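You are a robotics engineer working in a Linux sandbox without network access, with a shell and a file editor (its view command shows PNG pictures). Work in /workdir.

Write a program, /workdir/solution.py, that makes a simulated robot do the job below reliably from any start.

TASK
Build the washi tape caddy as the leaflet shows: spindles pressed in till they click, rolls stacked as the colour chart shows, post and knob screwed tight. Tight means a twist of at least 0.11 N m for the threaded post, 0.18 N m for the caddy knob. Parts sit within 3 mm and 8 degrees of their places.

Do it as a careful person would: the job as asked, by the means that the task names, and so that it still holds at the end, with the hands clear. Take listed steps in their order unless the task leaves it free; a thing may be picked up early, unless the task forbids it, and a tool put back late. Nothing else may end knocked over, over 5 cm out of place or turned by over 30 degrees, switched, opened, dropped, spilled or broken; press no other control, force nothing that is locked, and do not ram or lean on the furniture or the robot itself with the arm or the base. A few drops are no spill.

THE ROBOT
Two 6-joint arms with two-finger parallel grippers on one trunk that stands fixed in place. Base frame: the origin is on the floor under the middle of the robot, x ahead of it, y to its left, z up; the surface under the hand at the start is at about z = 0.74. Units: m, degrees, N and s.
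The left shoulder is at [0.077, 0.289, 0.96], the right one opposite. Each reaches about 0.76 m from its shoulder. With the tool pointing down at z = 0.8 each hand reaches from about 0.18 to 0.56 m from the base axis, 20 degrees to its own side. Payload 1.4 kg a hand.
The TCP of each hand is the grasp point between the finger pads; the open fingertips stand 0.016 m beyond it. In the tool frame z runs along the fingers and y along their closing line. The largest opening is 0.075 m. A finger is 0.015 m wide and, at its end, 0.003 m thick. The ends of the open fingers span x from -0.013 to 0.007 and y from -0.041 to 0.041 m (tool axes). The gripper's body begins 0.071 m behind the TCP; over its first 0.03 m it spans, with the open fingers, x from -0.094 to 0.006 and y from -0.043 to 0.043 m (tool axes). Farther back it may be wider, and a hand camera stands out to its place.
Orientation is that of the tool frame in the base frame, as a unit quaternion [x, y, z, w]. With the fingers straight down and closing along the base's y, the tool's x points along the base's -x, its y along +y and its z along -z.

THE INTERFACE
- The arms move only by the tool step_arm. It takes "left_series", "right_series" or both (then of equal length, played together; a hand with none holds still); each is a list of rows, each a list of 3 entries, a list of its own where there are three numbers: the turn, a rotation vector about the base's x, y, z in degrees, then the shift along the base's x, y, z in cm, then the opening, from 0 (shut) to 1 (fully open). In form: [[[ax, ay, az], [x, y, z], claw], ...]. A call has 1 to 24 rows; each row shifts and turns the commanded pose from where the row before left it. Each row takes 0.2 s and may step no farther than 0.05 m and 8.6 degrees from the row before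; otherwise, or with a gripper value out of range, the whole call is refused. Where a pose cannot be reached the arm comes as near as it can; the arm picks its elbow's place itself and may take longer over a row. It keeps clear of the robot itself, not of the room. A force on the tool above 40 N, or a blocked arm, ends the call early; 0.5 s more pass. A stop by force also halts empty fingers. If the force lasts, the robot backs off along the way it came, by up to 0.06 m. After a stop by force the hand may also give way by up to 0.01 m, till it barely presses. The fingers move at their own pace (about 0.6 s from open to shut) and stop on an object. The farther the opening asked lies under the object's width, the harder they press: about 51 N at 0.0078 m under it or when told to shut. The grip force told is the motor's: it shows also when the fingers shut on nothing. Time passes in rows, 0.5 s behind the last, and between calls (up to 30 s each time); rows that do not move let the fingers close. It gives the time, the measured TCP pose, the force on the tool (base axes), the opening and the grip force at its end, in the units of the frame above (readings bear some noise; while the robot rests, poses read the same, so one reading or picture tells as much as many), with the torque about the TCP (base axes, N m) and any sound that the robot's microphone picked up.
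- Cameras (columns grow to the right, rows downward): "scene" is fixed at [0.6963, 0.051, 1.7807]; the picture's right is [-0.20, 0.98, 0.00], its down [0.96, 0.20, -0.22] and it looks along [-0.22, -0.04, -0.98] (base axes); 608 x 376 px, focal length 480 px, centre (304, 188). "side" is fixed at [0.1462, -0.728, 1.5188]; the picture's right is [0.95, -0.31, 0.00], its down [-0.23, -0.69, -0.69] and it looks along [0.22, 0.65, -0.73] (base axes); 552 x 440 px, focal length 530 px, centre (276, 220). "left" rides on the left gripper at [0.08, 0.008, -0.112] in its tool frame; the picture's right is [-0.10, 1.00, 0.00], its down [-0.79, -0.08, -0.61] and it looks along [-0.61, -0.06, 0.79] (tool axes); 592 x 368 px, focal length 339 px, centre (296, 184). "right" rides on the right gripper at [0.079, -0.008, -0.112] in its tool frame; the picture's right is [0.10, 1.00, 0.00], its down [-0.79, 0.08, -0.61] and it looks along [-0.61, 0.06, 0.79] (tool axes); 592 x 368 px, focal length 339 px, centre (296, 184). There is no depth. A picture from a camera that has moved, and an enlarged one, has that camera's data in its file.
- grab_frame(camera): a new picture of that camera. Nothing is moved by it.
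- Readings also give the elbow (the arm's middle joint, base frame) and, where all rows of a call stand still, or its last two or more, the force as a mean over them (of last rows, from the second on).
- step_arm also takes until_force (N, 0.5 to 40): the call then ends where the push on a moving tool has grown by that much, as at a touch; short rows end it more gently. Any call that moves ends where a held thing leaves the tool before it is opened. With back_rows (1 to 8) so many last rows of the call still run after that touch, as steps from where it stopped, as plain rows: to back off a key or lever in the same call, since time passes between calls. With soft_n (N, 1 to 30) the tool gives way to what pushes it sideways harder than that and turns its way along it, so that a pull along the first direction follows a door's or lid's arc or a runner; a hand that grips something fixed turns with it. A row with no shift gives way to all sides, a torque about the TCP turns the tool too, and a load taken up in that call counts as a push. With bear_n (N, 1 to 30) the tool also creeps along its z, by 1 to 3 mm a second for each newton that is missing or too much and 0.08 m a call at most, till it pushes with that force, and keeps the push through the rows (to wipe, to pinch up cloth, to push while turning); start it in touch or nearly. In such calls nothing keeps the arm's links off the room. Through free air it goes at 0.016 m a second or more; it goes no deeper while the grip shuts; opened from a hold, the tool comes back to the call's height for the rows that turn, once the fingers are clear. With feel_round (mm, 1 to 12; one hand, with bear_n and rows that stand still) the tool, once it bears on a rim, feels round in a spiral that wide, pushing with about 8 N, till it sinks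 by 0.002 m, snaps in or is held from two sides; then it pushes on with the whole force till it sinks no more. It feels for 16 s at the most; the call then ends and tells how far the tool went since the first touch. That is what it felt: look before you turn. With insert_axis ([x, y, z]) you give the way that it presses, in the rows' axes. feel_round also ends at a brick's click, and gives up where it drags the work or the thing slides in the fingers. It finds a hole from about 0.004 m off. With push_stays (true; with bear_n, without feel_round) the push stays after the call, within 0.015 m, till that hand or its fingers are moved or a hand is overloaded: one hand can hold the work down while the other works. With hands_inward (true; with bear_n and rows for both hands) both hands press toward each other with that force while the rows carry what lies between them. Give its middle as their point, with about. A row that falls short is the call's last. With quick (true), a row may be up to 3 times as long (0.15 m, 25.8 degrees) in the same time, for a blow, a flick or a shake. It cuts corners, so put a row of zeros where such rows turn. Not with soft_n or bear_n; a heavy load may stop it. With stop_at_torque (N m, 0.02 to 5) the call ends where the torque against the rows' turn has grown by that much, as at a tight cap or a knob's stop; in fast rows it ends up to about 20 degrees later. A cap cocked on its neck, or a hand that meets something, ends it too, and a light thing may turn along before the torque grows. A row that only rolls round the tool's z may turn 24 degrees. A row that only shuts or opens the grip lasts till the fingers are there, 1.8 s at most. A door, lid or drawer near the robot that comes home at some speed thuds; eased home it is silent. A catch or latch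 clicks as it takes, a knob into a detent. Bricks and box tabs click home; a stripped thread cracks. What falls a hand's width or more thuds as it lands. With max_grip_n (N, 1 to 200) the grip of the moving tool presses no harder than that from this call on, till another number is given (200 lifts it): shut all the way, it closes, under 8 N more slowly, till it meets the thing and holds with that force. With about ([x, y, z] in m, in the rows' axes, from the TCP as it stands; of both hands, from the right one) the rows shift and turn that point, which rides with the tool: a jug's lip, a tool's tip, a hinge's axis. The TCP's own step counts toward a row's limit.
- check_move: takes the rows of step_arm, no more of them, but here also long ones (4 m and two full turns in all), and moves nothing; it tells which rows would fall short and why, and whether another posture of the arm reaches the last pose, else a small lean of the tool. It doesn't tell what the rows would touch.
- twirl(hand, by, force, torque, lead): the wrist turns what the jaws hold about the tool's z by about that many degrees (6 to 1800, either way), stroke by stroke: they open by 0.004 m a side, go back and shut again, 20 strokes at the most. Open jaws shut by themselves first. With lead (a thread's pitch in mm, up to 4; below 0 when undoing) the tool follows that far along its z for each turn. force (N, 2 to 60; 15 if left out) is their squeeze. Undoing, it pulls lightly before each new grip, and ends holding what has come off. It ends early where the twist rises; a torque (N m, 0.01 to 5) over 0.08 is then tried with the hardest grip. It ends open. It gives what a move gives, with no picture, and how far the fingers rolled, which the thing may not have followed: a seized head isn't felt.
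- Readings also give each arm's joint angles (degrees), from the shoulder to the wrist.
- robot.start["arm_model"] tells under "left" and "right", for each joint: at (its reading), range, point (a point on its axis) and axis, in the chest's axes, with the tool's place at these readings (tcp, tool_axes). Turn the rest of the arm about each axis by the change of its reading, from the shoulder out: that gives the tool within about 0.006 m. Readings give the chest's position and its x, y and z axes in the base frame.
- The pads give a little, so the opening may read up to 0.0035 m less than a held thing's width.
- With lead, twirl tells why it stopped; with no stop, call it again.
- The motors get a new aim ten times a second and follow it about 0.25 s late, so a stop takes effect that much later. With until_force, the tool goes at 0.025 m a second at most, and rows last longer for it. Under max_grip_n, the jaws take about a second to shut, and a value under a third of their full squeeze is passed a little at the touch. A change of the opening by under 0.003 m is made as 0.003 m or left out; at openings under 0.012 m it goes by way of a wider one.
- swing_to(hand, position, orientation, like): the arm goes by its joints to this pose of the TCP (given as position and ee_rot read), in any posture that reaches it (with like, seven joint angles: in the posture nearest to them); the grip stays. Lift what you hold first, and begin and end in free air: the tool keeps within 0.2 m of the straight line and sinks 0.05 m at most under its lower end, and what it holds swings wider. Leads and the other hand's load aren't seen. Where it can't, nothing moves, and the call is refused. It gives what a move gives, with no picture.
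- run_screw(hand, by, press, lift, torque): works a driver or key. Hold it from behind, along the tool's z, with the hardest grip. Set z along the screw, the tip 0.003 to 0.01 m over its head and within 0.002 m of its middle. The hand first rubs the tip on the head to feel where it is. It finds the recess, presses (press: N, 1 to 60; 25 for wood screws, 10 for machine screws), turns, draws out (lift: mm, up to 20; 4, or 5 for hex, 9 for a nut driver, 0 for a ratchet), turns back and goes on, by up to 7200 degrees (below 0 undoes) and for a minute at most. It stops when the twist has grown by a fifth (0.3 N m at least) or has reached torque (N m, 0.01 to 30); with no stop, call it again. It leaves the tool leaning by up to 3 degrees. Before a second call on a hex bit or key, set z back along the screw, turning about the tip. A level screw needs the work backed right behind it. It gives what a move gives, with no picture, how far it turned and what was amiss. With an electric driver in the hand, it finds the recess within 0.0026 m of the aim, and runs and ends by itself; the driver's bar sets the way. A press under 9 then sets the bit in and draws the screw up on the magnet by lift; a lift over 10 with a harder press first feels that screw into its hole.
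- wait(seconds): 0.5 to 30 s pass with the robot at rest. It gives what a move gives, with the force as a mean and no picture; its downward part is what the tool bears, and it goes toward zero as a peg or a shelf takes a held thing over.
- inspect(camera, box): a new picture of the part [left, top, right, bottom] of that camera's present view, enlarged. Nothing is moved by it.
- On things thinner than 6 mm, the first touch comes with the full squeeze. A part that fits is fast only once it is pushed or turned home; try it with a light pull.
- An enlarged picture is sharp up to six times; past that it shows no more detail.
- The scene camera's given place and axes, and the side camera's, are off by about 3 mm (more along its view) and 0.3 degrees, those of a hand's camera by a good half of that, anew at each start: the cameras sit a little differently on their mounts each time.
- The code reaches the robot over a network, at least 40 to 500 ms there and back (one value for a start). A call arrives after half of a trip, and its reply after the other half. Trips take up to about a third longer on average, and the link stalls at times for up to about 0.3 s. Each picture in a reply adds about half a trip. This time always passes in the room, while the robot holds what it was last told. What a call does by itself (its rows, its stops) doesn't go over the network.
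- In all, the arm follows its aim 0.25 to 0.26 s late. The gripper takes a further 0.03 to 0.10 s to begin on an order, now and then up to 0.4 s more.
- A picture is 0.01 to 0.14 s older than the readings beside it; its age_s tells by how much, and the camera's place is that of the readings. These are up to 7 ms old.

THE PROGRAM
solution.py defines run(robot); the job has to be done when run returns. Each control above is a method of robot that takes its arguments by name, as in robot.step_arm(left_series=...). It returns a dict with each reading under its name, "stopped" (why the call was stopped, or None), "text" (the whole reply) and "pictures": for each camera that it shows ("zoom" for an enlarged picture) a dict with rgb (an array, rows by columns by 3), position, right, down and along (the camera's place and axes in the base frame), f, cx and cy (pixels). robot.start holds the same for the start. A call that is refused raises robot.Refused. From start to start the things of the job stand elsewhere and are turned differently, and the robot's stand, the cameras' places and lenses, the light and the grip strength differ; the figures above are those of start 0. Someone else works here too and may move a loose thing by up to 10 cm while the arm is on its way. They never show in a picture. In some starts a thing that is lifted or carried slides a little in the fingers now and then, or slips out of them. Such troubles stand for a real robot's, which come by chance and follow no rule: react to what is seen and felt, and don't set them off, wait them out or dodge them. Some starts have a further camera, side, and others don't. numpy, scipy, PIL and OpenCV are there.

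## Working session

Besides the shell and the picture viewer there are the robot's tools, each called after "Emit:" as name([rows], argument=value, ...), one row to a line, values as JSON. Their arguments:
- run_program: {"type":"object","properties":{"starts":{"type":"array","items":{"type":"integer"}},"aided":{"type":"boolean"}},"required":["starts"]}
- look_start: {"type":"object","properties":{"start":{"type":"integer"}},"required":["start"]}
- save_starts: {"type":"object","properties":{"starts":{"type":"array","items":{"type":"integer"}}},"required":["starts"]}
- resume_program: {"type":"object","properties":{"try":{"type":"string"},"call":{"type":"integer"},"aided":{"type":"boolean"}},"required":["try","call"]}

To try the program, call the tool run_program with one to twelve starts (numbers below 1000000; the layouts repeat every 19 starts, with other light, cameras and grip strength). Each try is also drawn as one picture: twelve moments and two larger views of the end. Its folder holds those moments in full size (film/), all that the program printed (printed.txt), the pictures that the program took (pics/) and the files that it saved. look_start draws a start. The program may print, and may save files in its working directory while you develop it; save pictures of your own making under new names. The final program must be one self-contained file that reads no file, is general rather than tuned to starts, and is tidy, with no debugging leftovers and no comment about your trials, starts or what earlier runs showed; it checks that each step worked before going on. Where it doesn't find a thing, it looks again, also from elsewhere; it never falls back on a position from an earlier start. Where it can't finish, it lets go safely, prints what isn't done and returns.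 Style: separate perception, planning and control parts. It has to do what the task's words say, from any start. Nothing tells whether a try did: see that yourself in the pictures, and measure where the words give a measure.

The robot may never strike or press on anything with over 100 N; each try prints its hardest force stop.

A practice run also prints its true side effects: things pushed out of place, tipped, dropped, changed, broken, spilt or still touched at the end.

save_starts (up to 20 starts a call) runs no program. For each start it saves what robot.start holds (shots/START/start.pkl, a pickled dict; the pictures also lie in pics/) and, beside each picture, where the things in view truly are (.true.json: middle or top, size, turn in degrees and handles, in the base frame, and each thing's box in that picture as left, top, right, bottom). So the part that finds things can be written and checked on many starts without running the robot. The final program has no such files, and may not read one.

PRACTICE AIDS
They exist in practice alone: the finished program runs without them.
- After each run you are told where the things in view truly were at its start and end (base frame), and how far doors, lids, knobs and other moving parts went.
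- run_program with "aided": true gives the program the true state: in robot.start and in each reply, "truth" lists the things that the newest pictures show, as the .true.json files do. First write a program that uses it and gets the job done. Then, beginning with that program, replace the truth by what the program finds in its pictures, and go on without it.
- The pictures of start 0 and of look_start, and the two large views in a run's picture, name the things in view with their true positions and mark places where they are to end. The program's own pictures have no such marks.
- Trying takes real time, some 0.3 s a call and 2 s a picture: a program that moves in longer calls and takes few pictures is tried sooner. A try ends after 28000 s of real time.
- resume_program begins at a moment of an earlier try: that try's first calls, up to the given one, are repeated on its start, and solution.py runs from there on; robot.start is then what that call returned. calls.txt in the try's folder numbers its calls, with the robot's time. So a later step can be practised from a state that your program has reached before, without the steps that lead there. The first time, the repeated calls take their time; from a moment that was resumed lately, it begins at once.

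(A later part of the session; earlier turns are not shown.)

```bash
cd /workdir; cat src/80_job.py src/90_run.py; cat src/60_arm.py
```

```text
class Job:
    """Goes through the steps of the leaflet, and puts right what goes wrong."""

    ATTEMPTS = 9

    def __init__(self, robot):
        self.bench = Workbench(robot)
        self.hands, self.steps = Handling(self.bench), None
        self.troubles = (Mishap, robot.Refused, ValueError, LookupError)

    def prepare(self):
        """Finds the parts, reads the chart and calibrates the arms."""
        bench, scene = self.bench, self.bench.scene
        chart = None
        for _ in range(3):
            if chart is None or not scene.all(BASE):
                views = bench.survey(Search.USUAL)
                chart = read_chart(scene, views, bench.own_parts()) if scene.all(CHART) else None
        if not scene.all(BASE):
            raise Mishap("the base is not found")
        base = scene.the(BASE)
        base.pose = frame(base.pose[:3, 3], turn(Z * wrap(bearing(base.pose[:3, 0]), 120 * DEG)))
        bench.assembly = [base]
        bench.planner.take_stock()
        note("parts", len(scene.parts), chart)
        for arm in bench.arms.values():
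            for view, gripper in bench.calibrate(arm):
                if Search.lacking(scene, Search.USUAL):
                    Search.within_sight(scene, view, gripper).run(Search.USUAL)
                if chart is None and scene.all(CHART):
                    chart = read_chart(scene, [view], [gripper])
            note("calibration", len(arm.calibration.sightings), arm.calibration.offsets / DEG, len(scene.parts))
        bench.search_closely(Search.USUAL)
        bench.planner.take_stock()
        if chart is None:
            raise Mishap("the colour chart can't be read")
        self.steps = leaflet_steps(chart)
        ckpt(self, 0)

    def work(self):
        """Does the steps in their order; after a mishap it puts things right and tries the step again."""
        while self.steps:
            step = self.steps[0]
            for attempt in range(self.ATTEMPTS):
                try:
                    note("STEP", step.name, self.bench.link.reply["time"])
                    if attempt:
                        self.recover(step)
                    self.perform(step)
                    break
                except self.troubles as trouble:
                    note("MISHAP", trouble)
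                    print(f"{step.name}: {trouble}")
                    step.failures += [self.hands.last_hold] * (self.hands.last_hold is not None)
            else:
                raise Mishap(f"the {step.name} has failed {self.ATTEMPTS} times")
            self.bench.assembly.append(step.part)
            self.steps.pop(0)
            ckpt(self, len(self.bench.assembly) - 1)

    def withdraw(self):
        """Leaves the hands empty and clear of the table, whatever state the work is in."""
        for _ in range(3):
            with contextlib.suppress(*self.troubles):
                if self.steps:
                    self.empty_hands(self.steps[0])
                return self.bench.park()

    def perform(self, step):
        """Does a step, or what is left of it, and checks that the part is home."""
        bench, hands = self.bench, self.hands
        if step.part is None:
            arm = hands.fetch(step)
            release = hands.present(arm, step)
            hands.engage(arm, step, release)
        else:
            seat = bench.base.pose @ step.seat
            if step.part.pose[2, 3] - seat[2, 3] < step.tolerance and (step.fastened or not GRASPS[step.shape].push):
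                return
            bench.link.clicked = False
            arm = hands.regrasp(step)
            release = inverse(bench.base.pose) @ step.part.pose
            release[:3, 3] = step.seat[:3, 3]
        make_fast = {POST: hands.screw_home, KNOB: hands.screw_home, SPINDLE: hands.press_home}
        make_fast.get(step.shape, hands.slide_home)(arm, step, release)
        step.part.pose = hands.over(step, release, 0)
        if not bench.see_seated(step.part, step, bench.both_views(arm, step.part)) < step.tolerance:
            raise Mishap(f"the {step.name} is not seen to be home")

    def empty_hands(self, step):
        """Lets go of what is on its seat, lays down what else is held, and lifts the hands clear."""
        bench = self.bench
        for arm in bench.arms.values():
            arm.rows = []
            if arm.held is None or arm.held is step.part or not arm.spans(arm.held.shape):
                if arm.asked == 0:
                    arm.lead(arm.wanted[None])
                    arm.queue()
                    arm.open(min(max(arm.opening, GRASPS[step.shape].width) + 8 * MM, Gripper.FULL_OPENING))
            rise = bench.base.pose[2, 3] + 0.12 - arm.pose[2, 3]
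            if arm.held:
                rise = min(rise + 0.03, 25 * MM)
            if rise > 5 * MM:
                with contextlib.suppress(Blocked):
                    arm.move(bench.planner.way_out(arm.hand, arm.pose, rise), pace=0.012)
            if arm.held:
                self.hands.set_down(arm, bench.planner.stops(arm.held))

    def recover(self, step):
        """Frees the hands, and finds out anew where the base and the loose parts are."""
        bench, scene = self.bench, self.bench.scene
        self.empty_hands(step)
        if self.hands.handled in scene.parts and self.hands.handled not in bench.assembly:
            scene.parts.remove(self.hands.handled)
            bench.lost.append(self.hands.handled)
        bench.find_assembly()
        if step.part and self.on_seat(step):
            return
        wanted = Search.USUAL + [way for way in Search.FALLEN if way[0] is step.shape]
        bench.survey(wanted)
        if self.lacks(step) and not self.on_seat(step):
            bench.search_closely([way for way in wanted if way[0] is step.shape])
            if self.lacks(step):
                bench.phantoms.clear()

    def lacks(self, step):
        """Whether fewer parts of the step's kind are known than the steps that are left need."""
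        needed = [other for other in self.steps if (other.shape, other.colour) == (step.shape, step.colour)]
        return len(self.bench.loose(step)) < len(needed)

    def on_seat(self, step):
        """Looks from both sides whether the step's part stands on its seat, and notes it if so."""
        bench = self.bench
        part = Part(step.shape, bench.base.pose @ step.seat, step.colour)
        for arm in bench.arms.values():
            bench.post_lookout(arm)
        views = [bench.watch(arm, [part.at(raised(part.pose, step.entries[0]))]) for arm in bench.arms.values()]
        views = [view for view in views if view]
        if views and np.isfinite(bench.see_seated(part, step, views)):
            bench.scene.parts.append(part)
            step.part = self.hands.handled = part
        else:
            step.part, step.fastened = None, False
        return step.part is not None


def run(robot):
    job = Job(robot)
    try:
        job.prepare()
        job.work()
    except job.troubles as trouble:
        print(f"Stopped: {trouble}.")
    job.withdraw()
    if job.steps is None:
        print("Not done: the whole caddy.")
    elif job.steps:
        print("Not done: " + ", ".join(step.name for step in job.steps) + ".")
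    else:
        print("The caddy is built.")
# ======================================================================================
# CONTROL
# ======================================================================================

class Mishap(Exception):
    """Something went otherwise than planned; the step may be tried anew."""


class Blocked(Mishap):
    """An arm was stopped on its way."""


class Link:
    """The robot, and the last thing that it told."""

    def __init__(self, robot):
        self.robot, self.reply, self.lenses = robot, robot.start, robot.start["pictures"]
        self.clicked = False

    def step_arm(self, **arguments):
        """Plays rows, and tells why they ended early, if they did."""
        try:
            self.reply = self.robot.step_arm(**arguments)
        except self.robot.Refused as refusal:
            return str(refusal)
        self.clicked |= any(sound in str(self.reply.get("heard")) for sound in ("click", "snap"))
        return self.reply["stopped"] or ("out of reach" if "out of reach" in self.reply["text"] else None)

    def picture(self, camera, pose=None, points=None):
        """A new picture; enlarged round the points, if any are given, for a camera at that pose."""
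        if points is not None:
            whole = View(self.lenses[camera], pose)
            pixels = whole.project(points).clip(0, whole.size)
            low, high = pixels.min(0), pixels.max(0)
            size = whole.size * max(((high - low) / whole.size).max(), 1 / 6)
            if size[0] < 0.85 * whole.size[0]:
                return self.enlarged(camera, np.clip((low + high - size) / 2, 0, whole.size - size), size)
        return self.robot.grab_frame(camera=camera)["pictures"][camera]

    def enlarged(self, camera, corner, size):
        box = np.r_[corner, corner + size - 1e-6].tolist()
        return self.robot.inspect(camera=camera, box=box)["pictures"]["zoom"]

    def scene_views(self, region):
        """The scene camera's view of a region of the table, in tiles of about a millimetre a pixel."""
        whole = View(self.lenses["scene"])
        corners = np.array([(x, y, TopView.LEVEL) for x, y in itertools.product(*np.transpose(region))])
        pixels = whole.project(corners).clip(0, whole.size)
        zoom = np.clip(np.ceil(whole.local(corners.mean(0))[2] / whole.focal / (0.9 * MM)), 1, 6)
        size, low, high = whole.size / zoom, pixels.min(0), pixels.max(0)
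        counts = np.clip(np.ceil((high - low) / size - 0.1), 1, zoom).astype(int)
        first = np.clip(np.round((low + high - counts * size) / 2 * zoom) / zoom, 0, whole.size - counts * size)
        return [View(self.enlarged("scene", first + size * index, size)) for index in np.ndindex(*counts)]


class Arm:
    """Moves one arm by true poses.

    drift is the error that its calibration leaves where it now is. The joints are soft: to stand
    at the readings that are wanted they aim beyond them by lag, and farther still to press.
    While it holds a part, grip is that part's pose in the tool's frame.
    """

    PACE, TURN_PACE, MOST_ROWS, LEAST_ELBOW, TOUCH = 0.045, 8.2 * DEG, 24, 27 * DEG, 6.5

    def __init__(self, link, hand):
        self.link, self.hand = link, hand
        shoulder = link.reply["arm_model"][hand]["point"][0]
        self.linkage = Linkage(np.array(link.reply["chest position"]) + [*shoulder[:2], 0])
        self.calibration = Calibration(self.linkage, inverse(self.read) @ View.told_pose(link.lenses[hand]))
        self.drift, self.anchored = np.eye(4), False
        self.wanted, self.aim, self.lag = self.joints, self.joints, np.zeros(6)
        self.rows, self.asked = [], self.opening
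        self.held, self.grip = None, None

    def told(self, name):
        return self.link.reply[f"{self.hand}_{name}"]

    @property
    def read(self):
        return frame(self.told("position"), Rotation.from_quat(self.told("ee_rot")).as_matrix())

    @property
    def joints(self):
        return self.linkage.joints(self.read)

    @property
    def pose(self):
        return self.drift @ self.calibration.true(self.read)

    @property
    def opening(self):
        return self.told("grip_width")

    @property
    def touching(self):
        return self.told("wrist_force")[2] > self.TOUCH

    @property
    def gripper(self):
        return Gripper(self.pose, self.opening)

    @property
    def links(self):
        return Part(Cluster(self.calibration.links(self.joints)), np.eye(4))

    def spans(self, shape):
        """Whether the fingers stand as they do round that shape."""
        return -4.5 * MM < self.opening - GRASPS[shape].width < 2 * MM

    def joints_at(self, poses):
        """The joint readings for some poses; short of them where the elbow would be all but straight."""
        joints = self.calibration.joints(inverse(self.drift) @ poses)
        return joints + np.maximum(self.LEAST_ELBOW - joints[..., 2:3], 0) * [0, -0.49, 1, -0.51, 0, 0]

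    def look(self, points=None):
        """A view through the hand's camera, enlarged round the points."""
        picture = self.link.picture(self.hand, self.pose @ self.calibration.camera, points)
        return View(picture, self.pose @ self.calibration.camera)

    def path(self, *goals):
        """Joint readings that go straight from pose to pose."""
        poses = [self.drift @ self.calibration.true(self.linkage.tool(self.wanted))]
        for goal in goals:
            step, last = difference(goal, poses[-1]), poses[-1]
            poses += [stepped(last, share * step) for share in np.linspace(0.2, 1, 5)]
        return self.joints_at(np.array(poses))

    def queue(self, step=np.zeros(6)):
        """Adds a row to those that will be played next; with no step it is a pause."""
        claw = float(np.clip(self.asked / Gripper.FULL_OPENING, 0, 1))
        self.rows.append([(step[:3] / DEG).tolist(), (step[3:] * 100).tolist(), claw])

    def lead(self, joints, pace=PACE, push=0.0, ease=0.25, turn_pace=TURN_PACE):
        """Queues rows along a path of joint readings, slower at its ends, that press down with push (N)."""
        aims = joints + self.lag + self.linkage.wind_up(joints, push)
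        aims[:, 3:] = aims[:, 3:].clip(Linkage.LOWEST[3:] + 0.3 * DEG, Linkage.HIGHEST[3:] - 0.3 * DEG)
        aims = np.r_[[self.aim], aims]
        poses = self.linkage.tool(aims)
        turns = Rotation.from_matrix(poses[1:, :3, :3] @ np.swapaxes(poses[:-1, :3, :3], 1, 2)).magnitude()
        shifts = np.linalg.norm(np.diff(poses[:, :3, 3], axis=0), axis=1)
        effort = np.r_[0, np.cumsum(np.maximum(shifts / pace, turns / turn_pace) + 1e-9)]
        share = np.linspace(0, 1, 2 + int((1 + ease) * effort[-1]))
        share -= ease * np.sin(2 * np.pi * share) / (2 * np.pi)
        poses = self.linkage.tool(np.transpose([np.interp(share * effort[-1], effort, joint) for joint in aims.T]))
        for last, pose in zip(poses, poses[1:]):
            self.queue(difference(pose, last))
        self.wanted, self.aim = joints[-1], aims[-1]

    def play(self, **options):
        """Plays the queued rows, and tells why they ended early, if they did."""
        rows, self.rows, stopped = self.rows, [], None
        while rows and not stopped:
            stopped = self.link.step_arm(**{f"{self.hand}_series": rows[:self.MOST_ROWS]}, **options)
            rows = rows[self.MOST_ROWS:]
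        if stopped:
            self.wanted = self.aim = self.joints
        if self.held:
            self.held.pose = self.pose @ self.grip
        return stopped

    def finish(self, **options):
        """Plays the queued rows to their end."""
        self.queue()
        stopped = self.play(**options)
        if self.held and (not self.spans(self.held.shape) or "left the tool" in str(stopped)):
            raise Mishap(f"the {self.held.name} has slipped out")
        if stopped:
            raise Blocked(f"the {self.hand} arm was stopped: {stopped}")

    def follow(self, joints, pace=PACE):
        """Goes along a path of joint readings that ends in free air; where it is blocked it goes a little way back."""
        self.lead(joints, pace)
        try:
            self.finish()
        except Blocked:
            reached = np.linalg.norm(joints - self.joints, axis=1).argmin()
            self.lead(joints[max(reached - len(joints) // 5, 0):reached + 1][::-1], pace)
            self.play()
            raise
        if not self.touching:
            self.wanted, self.lag = self.joints, self.aim - self.joints

    def move(self, *goals, pace=PACE):
        """Goes straight from pose to pose, and ends in free air."""
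        self.follow(self.path(*goals), pace)

    def bear(self, *goals, pace=0.008, push=0.0):
        """Goes straight from pose to pose, and may end in touch."""
        self.lead(self.path(*goals), pace, push)
        self.finish()

    def settle(self, goal, tolerance):
        """Makes up what the soft joints leave a move short of its goal, unless the fingertips are down already."""
        for _ in range(3):
            miss = difference(goal, self.pose)
            if miss[5] < -8 * MM:
                raise Mishap(f"the {self.hand} hand has met something")
            if self.touching or max(length(miss[3:]), 0.05 * length(miss[:3])) < tolerance:
                break
            self.move(stepped(self.pose, 0.8 * miss))
        self.ease()

    def ease(self):
        """Rises till the hand no longer presses on what is under it."""
        for _ in range(3):
            if self.touching:
                self.bear(raised(self.pose, 0.8 * MM))

    def open(self, width):
        self.asked, self.held = width, None
        self.queue()
        self.play()

    def shut(self, squeeze):
        self.asked = 0.0
        self.queue()
        self.finish(max_grip_n=squeeze)
```

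```bash
cd /workdir; cat runs/029_start113/calls.txt | tail -30 | cut -c1-200; ls runs/029_start113 runs/029_start113/pics | tail -30; cat tmp/pics.py; cat tmp/v3.py; cat tmp/ov.py
```

```text
36 85.2 s step_arm
37 85.3 s grab_frame
38 89.9 s step_arm
39 90.0 s grab_frame
40 96.9 s step_arm
41 99.5 s step_arm
42 99.6 s grab_frame
43 104.7 s step_arm
44 104.8 s grab_frame
45 108.0 s step_arm
46 108.1 s grab_frame
47 113.8 s step_arm
48 115.4 s step_arm
49 121.3 s step_arm
50 122.5 s step_arm
51 127.3 s step_arm
52 127.4 s inspect
53 129.1 s step_arm
54 130.1 s step_arm
55 131.1 s step_arm
56 132.1 s step_arm
57 133.7 s step_arm
58 135.1 s step_arm
59 135.1 s inspect
60 137.5 s step_arm
61 137.6 s inspect
62 138.0 s inspect
63 140.1 s step_arm
64 142.3 s step_arm
65 144.2 s step_arm
026_left.json
026_left.png
028_left.json
028_left.png
032_left.json
032_left.png
035_left.json
035_left.png
041_right.json
041_right.png
044_right.json
044_right.png
046_right.json
046_right.png
049_right.json
049_right.png
053_right.json
053_right.png
056_right.json
056_right.png
058_right.json
058_right.png
066_zoom.json
066_zoom.png
074_zoom.json
074_zoom.png
077_zoom.json
077_zoom.png
078_zoom.json
078_zoom.png
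import sys,os; sys.path.insert(0,'/workdir')
from replay import *
ims=[]; cols=2
if os.path.exists('/workdir/tmp/o.png'): os.remove('/workdir/tmp/o.png')
for a in sys.argv[1:]:
    if not a.isdigit(): log=pickle.load(open('/workdir/runs/'+a.split('/')[-1]+'/record.pkl','rb')); tag=a.split('start')[-1]; continue
    k=int(a)
    while not log[k][2]['pictures']: k-=1
    r=unpack(log[k][2]); im=list(r['pictures'].values())[0]['rgb'].copy(); cv2.putText(im,f'{tag}: {k} {log[k][1]["camera"]}',(4,18),0,.6,(255,0,0),2); ims.append(cv2.resize(im,(592,368)))
while len(ims)%2: ims.append(ims[0]*0)
cv2.imwrite('/workdir/tmp/o.png',np.vstack([np.hstack(ims[k:k+2]) for k in range(0,len(ims),2)])[...,::-1])
import sys,time; sys.path.insert(0,'/workdir')
from replay import *
G=program(); G['REC']=type('R',(),{'n':0})(); globals().update({k:v for k,v in G.items() if not k.startswith('__') and k not in ('load',)})
G['note']=lambda *a:None
def fresh(run,ck=0):
    J=G['load'](f'/workdir/runs/{run}/ck_{ck}.pkl'); sc=J.bench.scene
    P=Planner(sc,J.bench.planner.calibrations); P.take_stock(); return J,P,sc
chart={'back':['black','brown','grey','white'],'left':['red','orange','yellow','pink'],'right':['purple','blue','teal','green']}
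if __name__=='__main__':
  for run in sys.argv[1:]:
    t=time.time(); J,P,sc=fresh(run); steps=leaflet_steps(chart); b=sc.the(BASE); done=[]; out=[]
    for step in steps:
        ch=[p for p in sc.all(step.shape) if p not in done and p.colour==step.colour]
        if not ch: out.append(f'[{step.name} missing]'); continue
        for k in range(4):
            p,T=P.choose(ch,step); ch=[p]
            if T.cost>5 or T.stop is not None:
                pk=min(P.picks(h,p,p.pose).best.min() for h in HANDS); pl=min(P.places(h,p,step).best.min() for h in HANDS)
                out.append(f'{step.name} {T.cost:.1f}{"R" if T.stop is not None else ""}({pk:.1f},{pl:.1f})' if T.cost>5 else f'{step.name} R')
            if T.stop is None: break
            p.pose=T.stop
        p.pose=b.pose@step.seat; done.append(p)
    print(run,int(run.split('start')[1])%19,b.pose[:2,3],'; '.join(out),f'{time.time()-t:.0f}s',flush=True)
def state(run,n):
    J=G['load'](f'/workdir/tmp/st_{run}_{n}.pkl'); return J,J.bench.planner,J.bench.scene
"""ov.py folder ck call... : overlays of the state after see_held / see_seated at these calls (run's own program)"""
import sys; sys.path.insert(0,'/workdir'); sys.path.insert(0,'/workdir/tmp')
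from dumpseek import *
Refused=Replay.Refused
folder='runs/'+sys.argv[1]; G=program_of(folder); np.set_printoptions(precision=2,suppress=True,linewidth=200)
want=list(map(int,sys.argv[3:])); ims=[]
W=G['Workbench']; bv=W.both_views; sh=W.see_held; last={}
def both(B,arm,part): last['v']=bv(B,arm,part); return last['v']
def held(B,arm,whole=False):
    try: sh(B,arm,whole)
    finally:
      if G['REC'].n in want:
        p=arm.held; print(G['REC'].n,'pads in part',G['apply'](G['inverse'](arm.grip),[0,0,.009])*1000,'axis in tool',arm.grip[:3,2],'axis',p.axis)
        for v in last['v'][::-1]:
            im=v.rgb.copy(); px=v.project(G['bounds']([p],.012)); lo,hi=px.min(0).clip(0),np.minimum(px.max(0),v.size); s=min(420/(hi[1]-lo[1]),420/(hi[0]-lo[0]))
            im=cv2.warpAffine(im,np.array([[s,0,-lo[0]*s+s/2-.5],[0,s,-lo[1]*s+s/2-.5]]),(400,420),flags=cv2.INTER_CUBIC)
            for parts,col in (([p],(0,255,255)),(B.assembly,(255,255,0))):
                rows=G['visible_edges'](parts,v.eye,B.blockers(*parts))
                for u in (v.project(rows[:,:3])-lo)*s: cv2.circle(im,(int(u[0]),int(u[1])),1,col,-1)
            cv2.putText(im,str(G['REC'].n),(4,16),0,.55,(255,0,0),2); ims.append(im)
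W.both_views=both; W.see_held=held
R=Replay(folder,stop=max(want)+1); G['REC']=G['Rec'](R); J=G['load'](folder+f'/ck_{sys.argv[2]}.pkl'); R.k=G['REC'].n
try: J.work()
except End as e: print(e)
cv2.imwrite('/workdir/tmp/o.png',np.vstack([np.hstack(ims[0::2]),np.hstack(ims[1::2])])[...,::-1])
```

View /workdir/runs/029_start113/film.png

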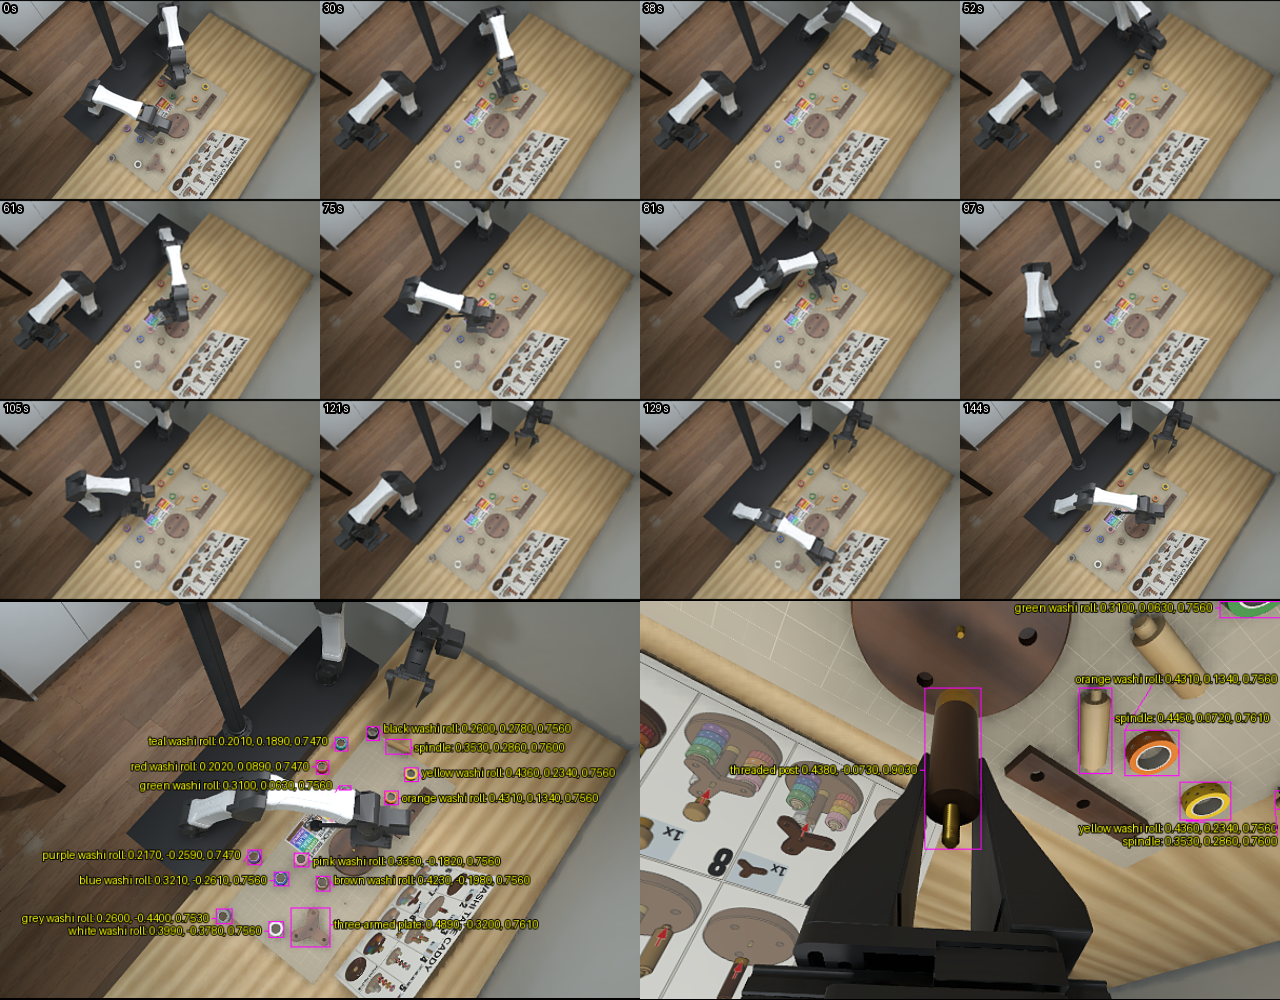

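```bash
cd /workdir/tmp; python ov.py 029_start113 0 62 2>&1 | tail -5; cat ../src/30_fit.py
```

```text
                                  ~~~~~~~~~~^^^^^^^^
  File "/workdir/tmp/dumpseek.py", line 6, in program_of
    G={'__name__':'solution'}; exec(compile(open(folder+'/solution.py').read(),'solution','exec'),G); return G
                                            ~~~~^^^^^^^^^^^^^^^^^^^^^^^
FileNotFoundError: [Errno 2] No such file or directory: 'runs/029_start113/solution.py'
# ======================================================================================
# PERCEPTION
# ======================================================================================

class View:
    """A picture with its camera's pose. The camera's axes are right, down and along."""

    HUE_STRESS = 2.5

    def __init__(self, picture, pose=None):
        self.rgb = np.asarray(picture["rgb"])
        self.focal = picture["f"]
        self.centre = np.array([picture["cx"], picture["cy"]])
        self.size = np.array(self.rgb.shape[1::-1])
        self.pose = self.told_pose(picture) if pose is None else pose

    @staticmethod
    def told_pose(picture):
        u, _, v = np.linalg.svd(np.column_stack([picture[k] for k in ("right", "down", "along")]))
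        return frame(picture["position"], u @ v)

    @property
    def eye(self):
        return self.pose[:3, 3]

    def local(self, points):
        return (np.asarray(points) - self.eye) @ self.pose[:3, :3]

    def project(self, points):
        local = self.local(points)
        return self.centre + self.focal * local[..., :2] / np.maximum(local[..., 2:], 1e-3)

    def shows(self, points, border=3):
        pixels = self.project(points)
        inside = ((pixels > border) & (pixels < self.size - border)).all(-1)
        return inside & (self.local(points)[..., 2] > 0.02)

    def slop(self, place):
        """By how much this view may differ from another camera's about a place: most of all in distance."""
        sight = np.r_[0, 0, 0, place - self.eye]
        return spread(0.15, 0.15) + 0.015 ** 2 * np.outer(sight, sight)

    def onto_level(self, points, height):
        """Where the lines of sight through the points meet a level plane."""
        sight = points - self.eye
        return self.eye + sight * (height - self.eye[2]) / np.minimum(sight[..., 2:], -1e-6)

    def tones(self, pixels, blur):
        """The picture at these pixels in logarithms, so that an edge counts the same in light and shade.

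        Hue is stressed over brightness: pale wood differs from the mat mostly in hue.
        """
        flat = pixels.reshape(-1, 2)
        low = np.clip(flat.min(0) - 3 * blur - 2, 0, self.size - 2).astype(int)
        high = np.clip(flat.max(0) + 3 * blur + 2, low + 2, self.size).astype(int)
        cut = self.rgb[low[1]:high[1], low[0]:high[0]].astype(np.float32)
        logs = np.log(sample(cv2.GaussianBlur(cut, (0, 0), blur), pixels - low) + 25)
        return cv2.transform(logs, self.HUE_STRESS * np.eye(3) + (1 - self.HUE_STRESS) / 3)

    def colours(self, points):
        return sample(self.rgb, self.project(points)[None])[0].astype(float)


def sample(image, pixels):
    pixels = (pixels - 0.5).astype(np.float32)
    return cv2.remap(image, pixels[..., 0], pixels[..., 1], cv2.INTER_LINEAR,
                     borderMode=cv2.BORDER_REPLICATE)


def visible_edges(parts, eye, blockers=()):
    """The edge rows of the parts in the world, without those that something hides."""
    found = []
    for part in parts:
        rows = part.shape.edges(apply(inverse(part.pose), eye))
        rows[:, :9] = (rows[:, :9].reshape(-1, 3) @ part.pose[:3, :3].T).reshape(-1, 9)
        rows[:, :3] += part.pose[:3, 3]
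        found.append(rows)
    rows = np.concatenate(found)
    for blocker in (*parts, *blockers):
        rows = rows[~blocker.hides(rows[:, :3], eye)]
    return rows


def exposure(part, eye, blockers):
    """The share of a part's edges that the blockers leave in sight."""
    return len(visible_edges([part], eye, blockers)) / len(visible_edges([part], eye))


def picture_normals(view, rows):
    """Each edge point's pixel, and the direction across the edge to its outer side."""
    pixels = view.project(rows[:, :3])
    along = unit(view.project(rows[:, :3] + 1e-4 * rows[:, 3:6]) - pixels)
    normals = np.c_[along[:, 1], -along[:, 0]]
    outward = view.project(rows[:, :3] + 1e-4 * rows[:, 6:9]) - pixels
    return pixels, normals * np.where((normals * outward).sum(1) < 0, -1, 1)[:, None]


class EdgeSearch:
    """Looks across each expected edge of one view for the edges that are really there."""

    STEPS = 12
    CLEAR_CONTRAST = 0.12

    def __init__(self, view, rows, reach):
        self.view, self.points = view, rows[:, :3]
        pixels, self.normals = picture_normals(view, rows)
        self.scale = view.focal / view.local(self.points)[:, 2]
        self.span = max(reach * float(np.median(self.scale)), 2.5)
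        step = self.span / self.STEPS
        blur = max(0.7 * step, 0.8)
        gap = max(int(round(blur / step)), 1)
        offsets = np.arange(-self.STEPS - gap - 1, self.STEPS + gap + 2) * step
        lines = pixels[:, None] + offsets[None, :, None] * self.normals[:, None]
        sideways = 1.5 * blur * np.c_[-self.normals[:, 1], self.normals[:, 0]][:, None]
        before, centre, after = np.split(view.tones(np.concatenate([lines - sideways, lines, lines + sideways]), blur), 3)
        profile = (before + centre + after) / 3
        change = (profile[:, 2 * gap:] - profile[:, :-2 * gap]) * blur / (gap * step)
        strength = np.linalg.norm(change, axis=2)
        strength *= np.where(change.sum(2) * rows[:, 9:] < 0, 0.3, 1)
        askew = np.linalg.norm(after - before, axis=2)[:, gap + 1:-gap - 1] / 1.5
        low, mid, high = strength[:, :-2], strength[:, 1:-1], strength[:, 2:]
        peak = (mid > low) & (mid >= high)
        fraction = np.where(peak, (high - low) / np.maximum(2 * (2 * mid - low - high), 1e-9), 0)
        self.offsets = offsets[gap + 1:-gap - 1] + fraction * step
        clear = mid ** 2 / (mid ** 2 + self.CLEAR_CONTRAST ** 2 + 2 * askew ** 2)
        self.merits = peak * clear * np.sqrt(mid / (mid.max(1, keepdims=True) + 1e-9))
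        self.pixels = pixels

    def match(self, motion, softness):
        """For the points after a motion: how far each is from its best edge, and that edge's merit."""
        points = apply(motion, self.points)
        moved = ((self.view.project(points) - self.pixels) * self.normals).sum(1)
        misses = self.offsets - moved[:, None]
        width = max(softness * self.span, 0.7)
        merits = self.merits / (1 + (misses / width) ** 2) ** 2
        best = np.arange(len(points)), merits.argmax(1)
        return points, misses[best] / self.scale, merits[best]

    def slopes(self, points, pivot):
        """How each point moves across its edge, per turn about the pivot and per shift."""
        local = self.view.local(points)
        inward = -(self.normals * local[:, :2]).sum(1) / local[:, 2]
        across = np.c_[self.normals, inward] @ self.view.pose[:3, :3].T
        return np.c_[np.cross(points - pivot, across), across]


class Fit:
    """The motion that lays some parts onto their edges in the views, and how well it does."""

    SEEN, CLEAR = 0.4, 0.62

    def __init__(self, motion, pivot, covariance, supports):
        """supports: for each view, how well each of its edge points meets an edge."""
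        self.motion, self.pivot, self.covariance = motion, pivot, covariance
        self.seen = sum(map(len, supports))
        self.support = sum(map(np.sum, supports)) / max(self.seen, 1)
        self.disputed = any(len(points) > 60 and points.mean() < 0.25 for points in supports)

    @property
    def merit(self):
        """For choosing between fits: how far the support is from being chance."""
        return (self.support - EdgeMap.CHANCE) * np.sqrt(self.seen)


def best_of(*fits):
    return max(fits, key=lambda fit: fit.merit)


def likelier(near, wide, parts):
    """The fit of some parts near where they should be, unless the one from a wide search is much better."""
    marks = bounds(parts, 0.0)
    apart = np.linalg.norm(apply(wide.motion, marks) - apply(near.motion, marks), axis=1).max()
    wide.seen = min(wide.seen, near.seen)
    return wide if wide.merit > near.merit * np.interp(apart, (3 * MM, 9 * MM), (1, 1.35)) else near


def spread(turns, shifts, axes=None):
    """A covariance of turns (degrees) and shifts (MM), about and along the columns of axes."""
    sigma = np.r_[np.broadcast_to(turns, 3) * DEG, np.broadcast_to(shifts, 3) * MM]
    axes = np.kron(np.eye(2), np.eye(3) if axes is None else axes)
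    return axes @ np.diag(sigma ** 2) @ axes.T


def fit_edges(parts, views, pivot, doubt, reach, blockers=(), start=None):
    """Moves the parts together till their edges lie on those of the pictures.

    doubt is the covariance of that motion beforehand, reach how far off an edge may be.
    Where the views come from different cameras, each may see the parts a little aside.
    """
    weight, step = np.linalg.inv(doubt), np.zeros(6) if start is None else np.array(start, float)
    eyes = [view.eye.tobytes() for view in views]
    slops, asides = [view.slop(pivot) * (len(set(eyes)) > 1) for view in views], np.zeros((len(views), 6))
    reaches = [reach]
    while reaches[-1] > 0.9 * MM:
        reaches.append(reaches[-1] / 2)
    for reach in reaches:
        searches, sights = {}, {}
        for k, (view, eye) in enumerate(zip(views, eyes)):
            motion = twist(step + asides[k], pivot)
            if eye not in sights:
                sights[eye] = visible_edges([part.at(motion @ part.pose) for part in parts], view.eye, blockers)
            rows = sights[eye][view.shows(sights[eye][:, :3])]
            if len(rows) > 4:
                searches[k] = EdgeSearch(view, rows, reach), inverse(motion)
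        if not searches:
            return Fit(twist(step, pivot), pivot, doubt, [])
        seen = sum(len(search.points) for search, _ in searches.values())
        for softness in (0.6, 0.45, 0.3, 0.3):
            normals, pulls, supports = np.zeros((len(views), 6, 6)), np.zeros((len(views), 6)), []
            for k, (search, origin) in searches.items():
                points, misses, merits = search.match(twist(step + asides[k], pivot) @ origin, softness)
                slopes = search.slopes(points, pivot + step[3:])
                noise = (0.08 * MM) ** 2 + (0.35 / search.scale) ** 2 + (0.12 * reach) ** 2
                weighted = slopes.T * merits / noise * min(1, 60 / seen)
                trust = np.linalg.inv(np.eye(6) + weighted @ slopes @ slops[k])
                normals[k], pulls[k] = trust @ weighted @ slopes, trust @ weighted @ (misses + slopes @ asides[k])
                supports.append(np.minimum(2 * merits, 1))
            covariance = np.linalg.inv(weight + normals.sum(0))
            change = covariance @ (pulls.sum(0) - weight @ step)
            step, asides = step + change, np.einsum("kij,kj->ki", slops, pulls - normals @ change)
    return Fit(twist(step, pivot), pivot + step[3:], covariance, supports)


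def edge_field(tones, faint):
    """Each pixel's edge as a complex number: near 1 in size if clear, its angle twice the normal's."""
    slope = cv2.Sobel(tones, cv2.CV_32F, 0, 1) / 8 + 1j * cv2.Sobel(tones, cv2.CV_32F, 1, 0) / 8
    return ((slope ** 2).sum(2) / ((abs(slope) ** 2).sum(2) + faint ** 2)).astype(np.complex64)


def thinned(rows, count):
    return rows[np.linspace(0, len(rows) - 1, min(len(rows), count)).astype(int)]


class EdgeMap:
    """The edges of one view at a coarse grain, for trying very many poses of some parts."""

    CHANCE = 0.15

    def __init__(self, view, place, grain, blockers):
        """What the blockers hide of things as far away as place is left out."""
        depth = view.local(place)[2]
        self.view, self.stride = view, max(grain * view.focal / depth, 1.0)
        spots = np.stack(np.meshgrid(*(np.arange(self.stride / 2, side, self.stride) for side in view.size)), -1)
        coarse = spots[::2, ::2]
        points = apply(view.pose, depth * np.dstack([(coarse - view.centre) / view.focal, np.ones(coarse.shape[:2])]))
        hidden = np.zeros(coarse.shape[:2], bool)
        for blocker in blockers:
            hidden |= blocker.hides(points.reshape(-1, 3), view.eye).reshape(hidden.shape)
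        shown = ~np.kron(hidden, np.ones((2, 2), bool))[:len(spots), :spots.shape[1]]
        self.shown = np.pad(shown, 1)
        self.field = np.pad(edge_field(view.tones(spots, 1.1 * self.stride), 0.04) * shown, 1)

    def scores(self, parts, motions):
        """For each of some small motions of the parts, how many of their edge points meet an edge."""
        rows = thinned(visible_edges(parts, self.view.eye), 300)
        _, normals = picture_normals(self.view, rows)
        moves = (inverse(self.view.pose) @ motions).astype(np.float32)
        local = moves[:, :3, :3] @ rows[:, :3].T.astype(np.float32) + moves[:, :3, 3:]
        pixels = self.view.focal * local[:, :2] / np.maximum(local[:, 2:], 1e-3) + self.view.centre[:, None]
        column, row = (np.clip(pixels[:, k] / self.stride + 1, 0, self.field.shape[1 - k] - 1).astype(int) for k in (0, 1))
        weights = ((normals[:, 1] - 1j * normals[:, 0]) ** 2).astype(np.complex64)
        return (self.field[row, column] @ weights).real - self.CHANCE * self.shown[row, column].sum(1)


def shifts_within(reach, step, *axes):
    """A grid of shifts along some axes, as motions."""
    counts = np.arange(-round(reach / step), round(reach / step) + 1)
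    shifts = np.array(list(itertools.product(counts * step, repeat=len(axes)))) @ np.array(axes)
    motions = np.tile(np.eye(4), (len(shifts), 1, 1))
    motions[:, :3, 3] = shifts
    return motions[np.linalg.norm(shifts, axis=1) < reach + step / 2]


def turns_within(reach, step, axis, pivot):
    """Turns about one axis through a pivot, as motions."""
    counts = np.arange(-round(reach / step), round(reach / step) + 1)
    return [twist(np.r_[axis * count * step, 0, 0, 0], pivot) for count in counts]


def seek_edges(parts, views, pivot, doubt, grain, blockers, shifts, turns=(np.eye(4),)):
    """Like fit_edges, for parts that may be off by any of the turns and then any of the shifts."""
    maps = [EdgeMap(view, pivot, grain, blockers) for view in views]
    scores = np.array([sum(edges.scores([part.at(motion @ part.pose) for part in parts], shifts) for edges in maps)
                       for motion in turns])
    marks = bounds(parts, 0.0)
    places = np.array([shifts[:, :3, :3] @ apply(motion, marks).T + shifts[:, :3, 3:] for motion in turns])
    fits, least = [], scores.max() - 0.4 * abs(scores.max())
    while len(fits) < 3 and scores.max() >= least:
        best = np.unravel_index(scores.argmax(), scores.shape)
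        scores[np.linalg.norm(places - places[best], axis=2).max(-1) < 3.5 * grain] = -np.inf
        motion = shifts[best[1]] @ turns[best[0]]
        fit = fit_edges([part.at(motion @ part.pose) for part in parts], views, apply(motion, pivot), doubt,
                        2 * grain, blockers)
        fit.motion = fit.motion @ motion
        fits.append(fit)
    return best_of(*fits)
```

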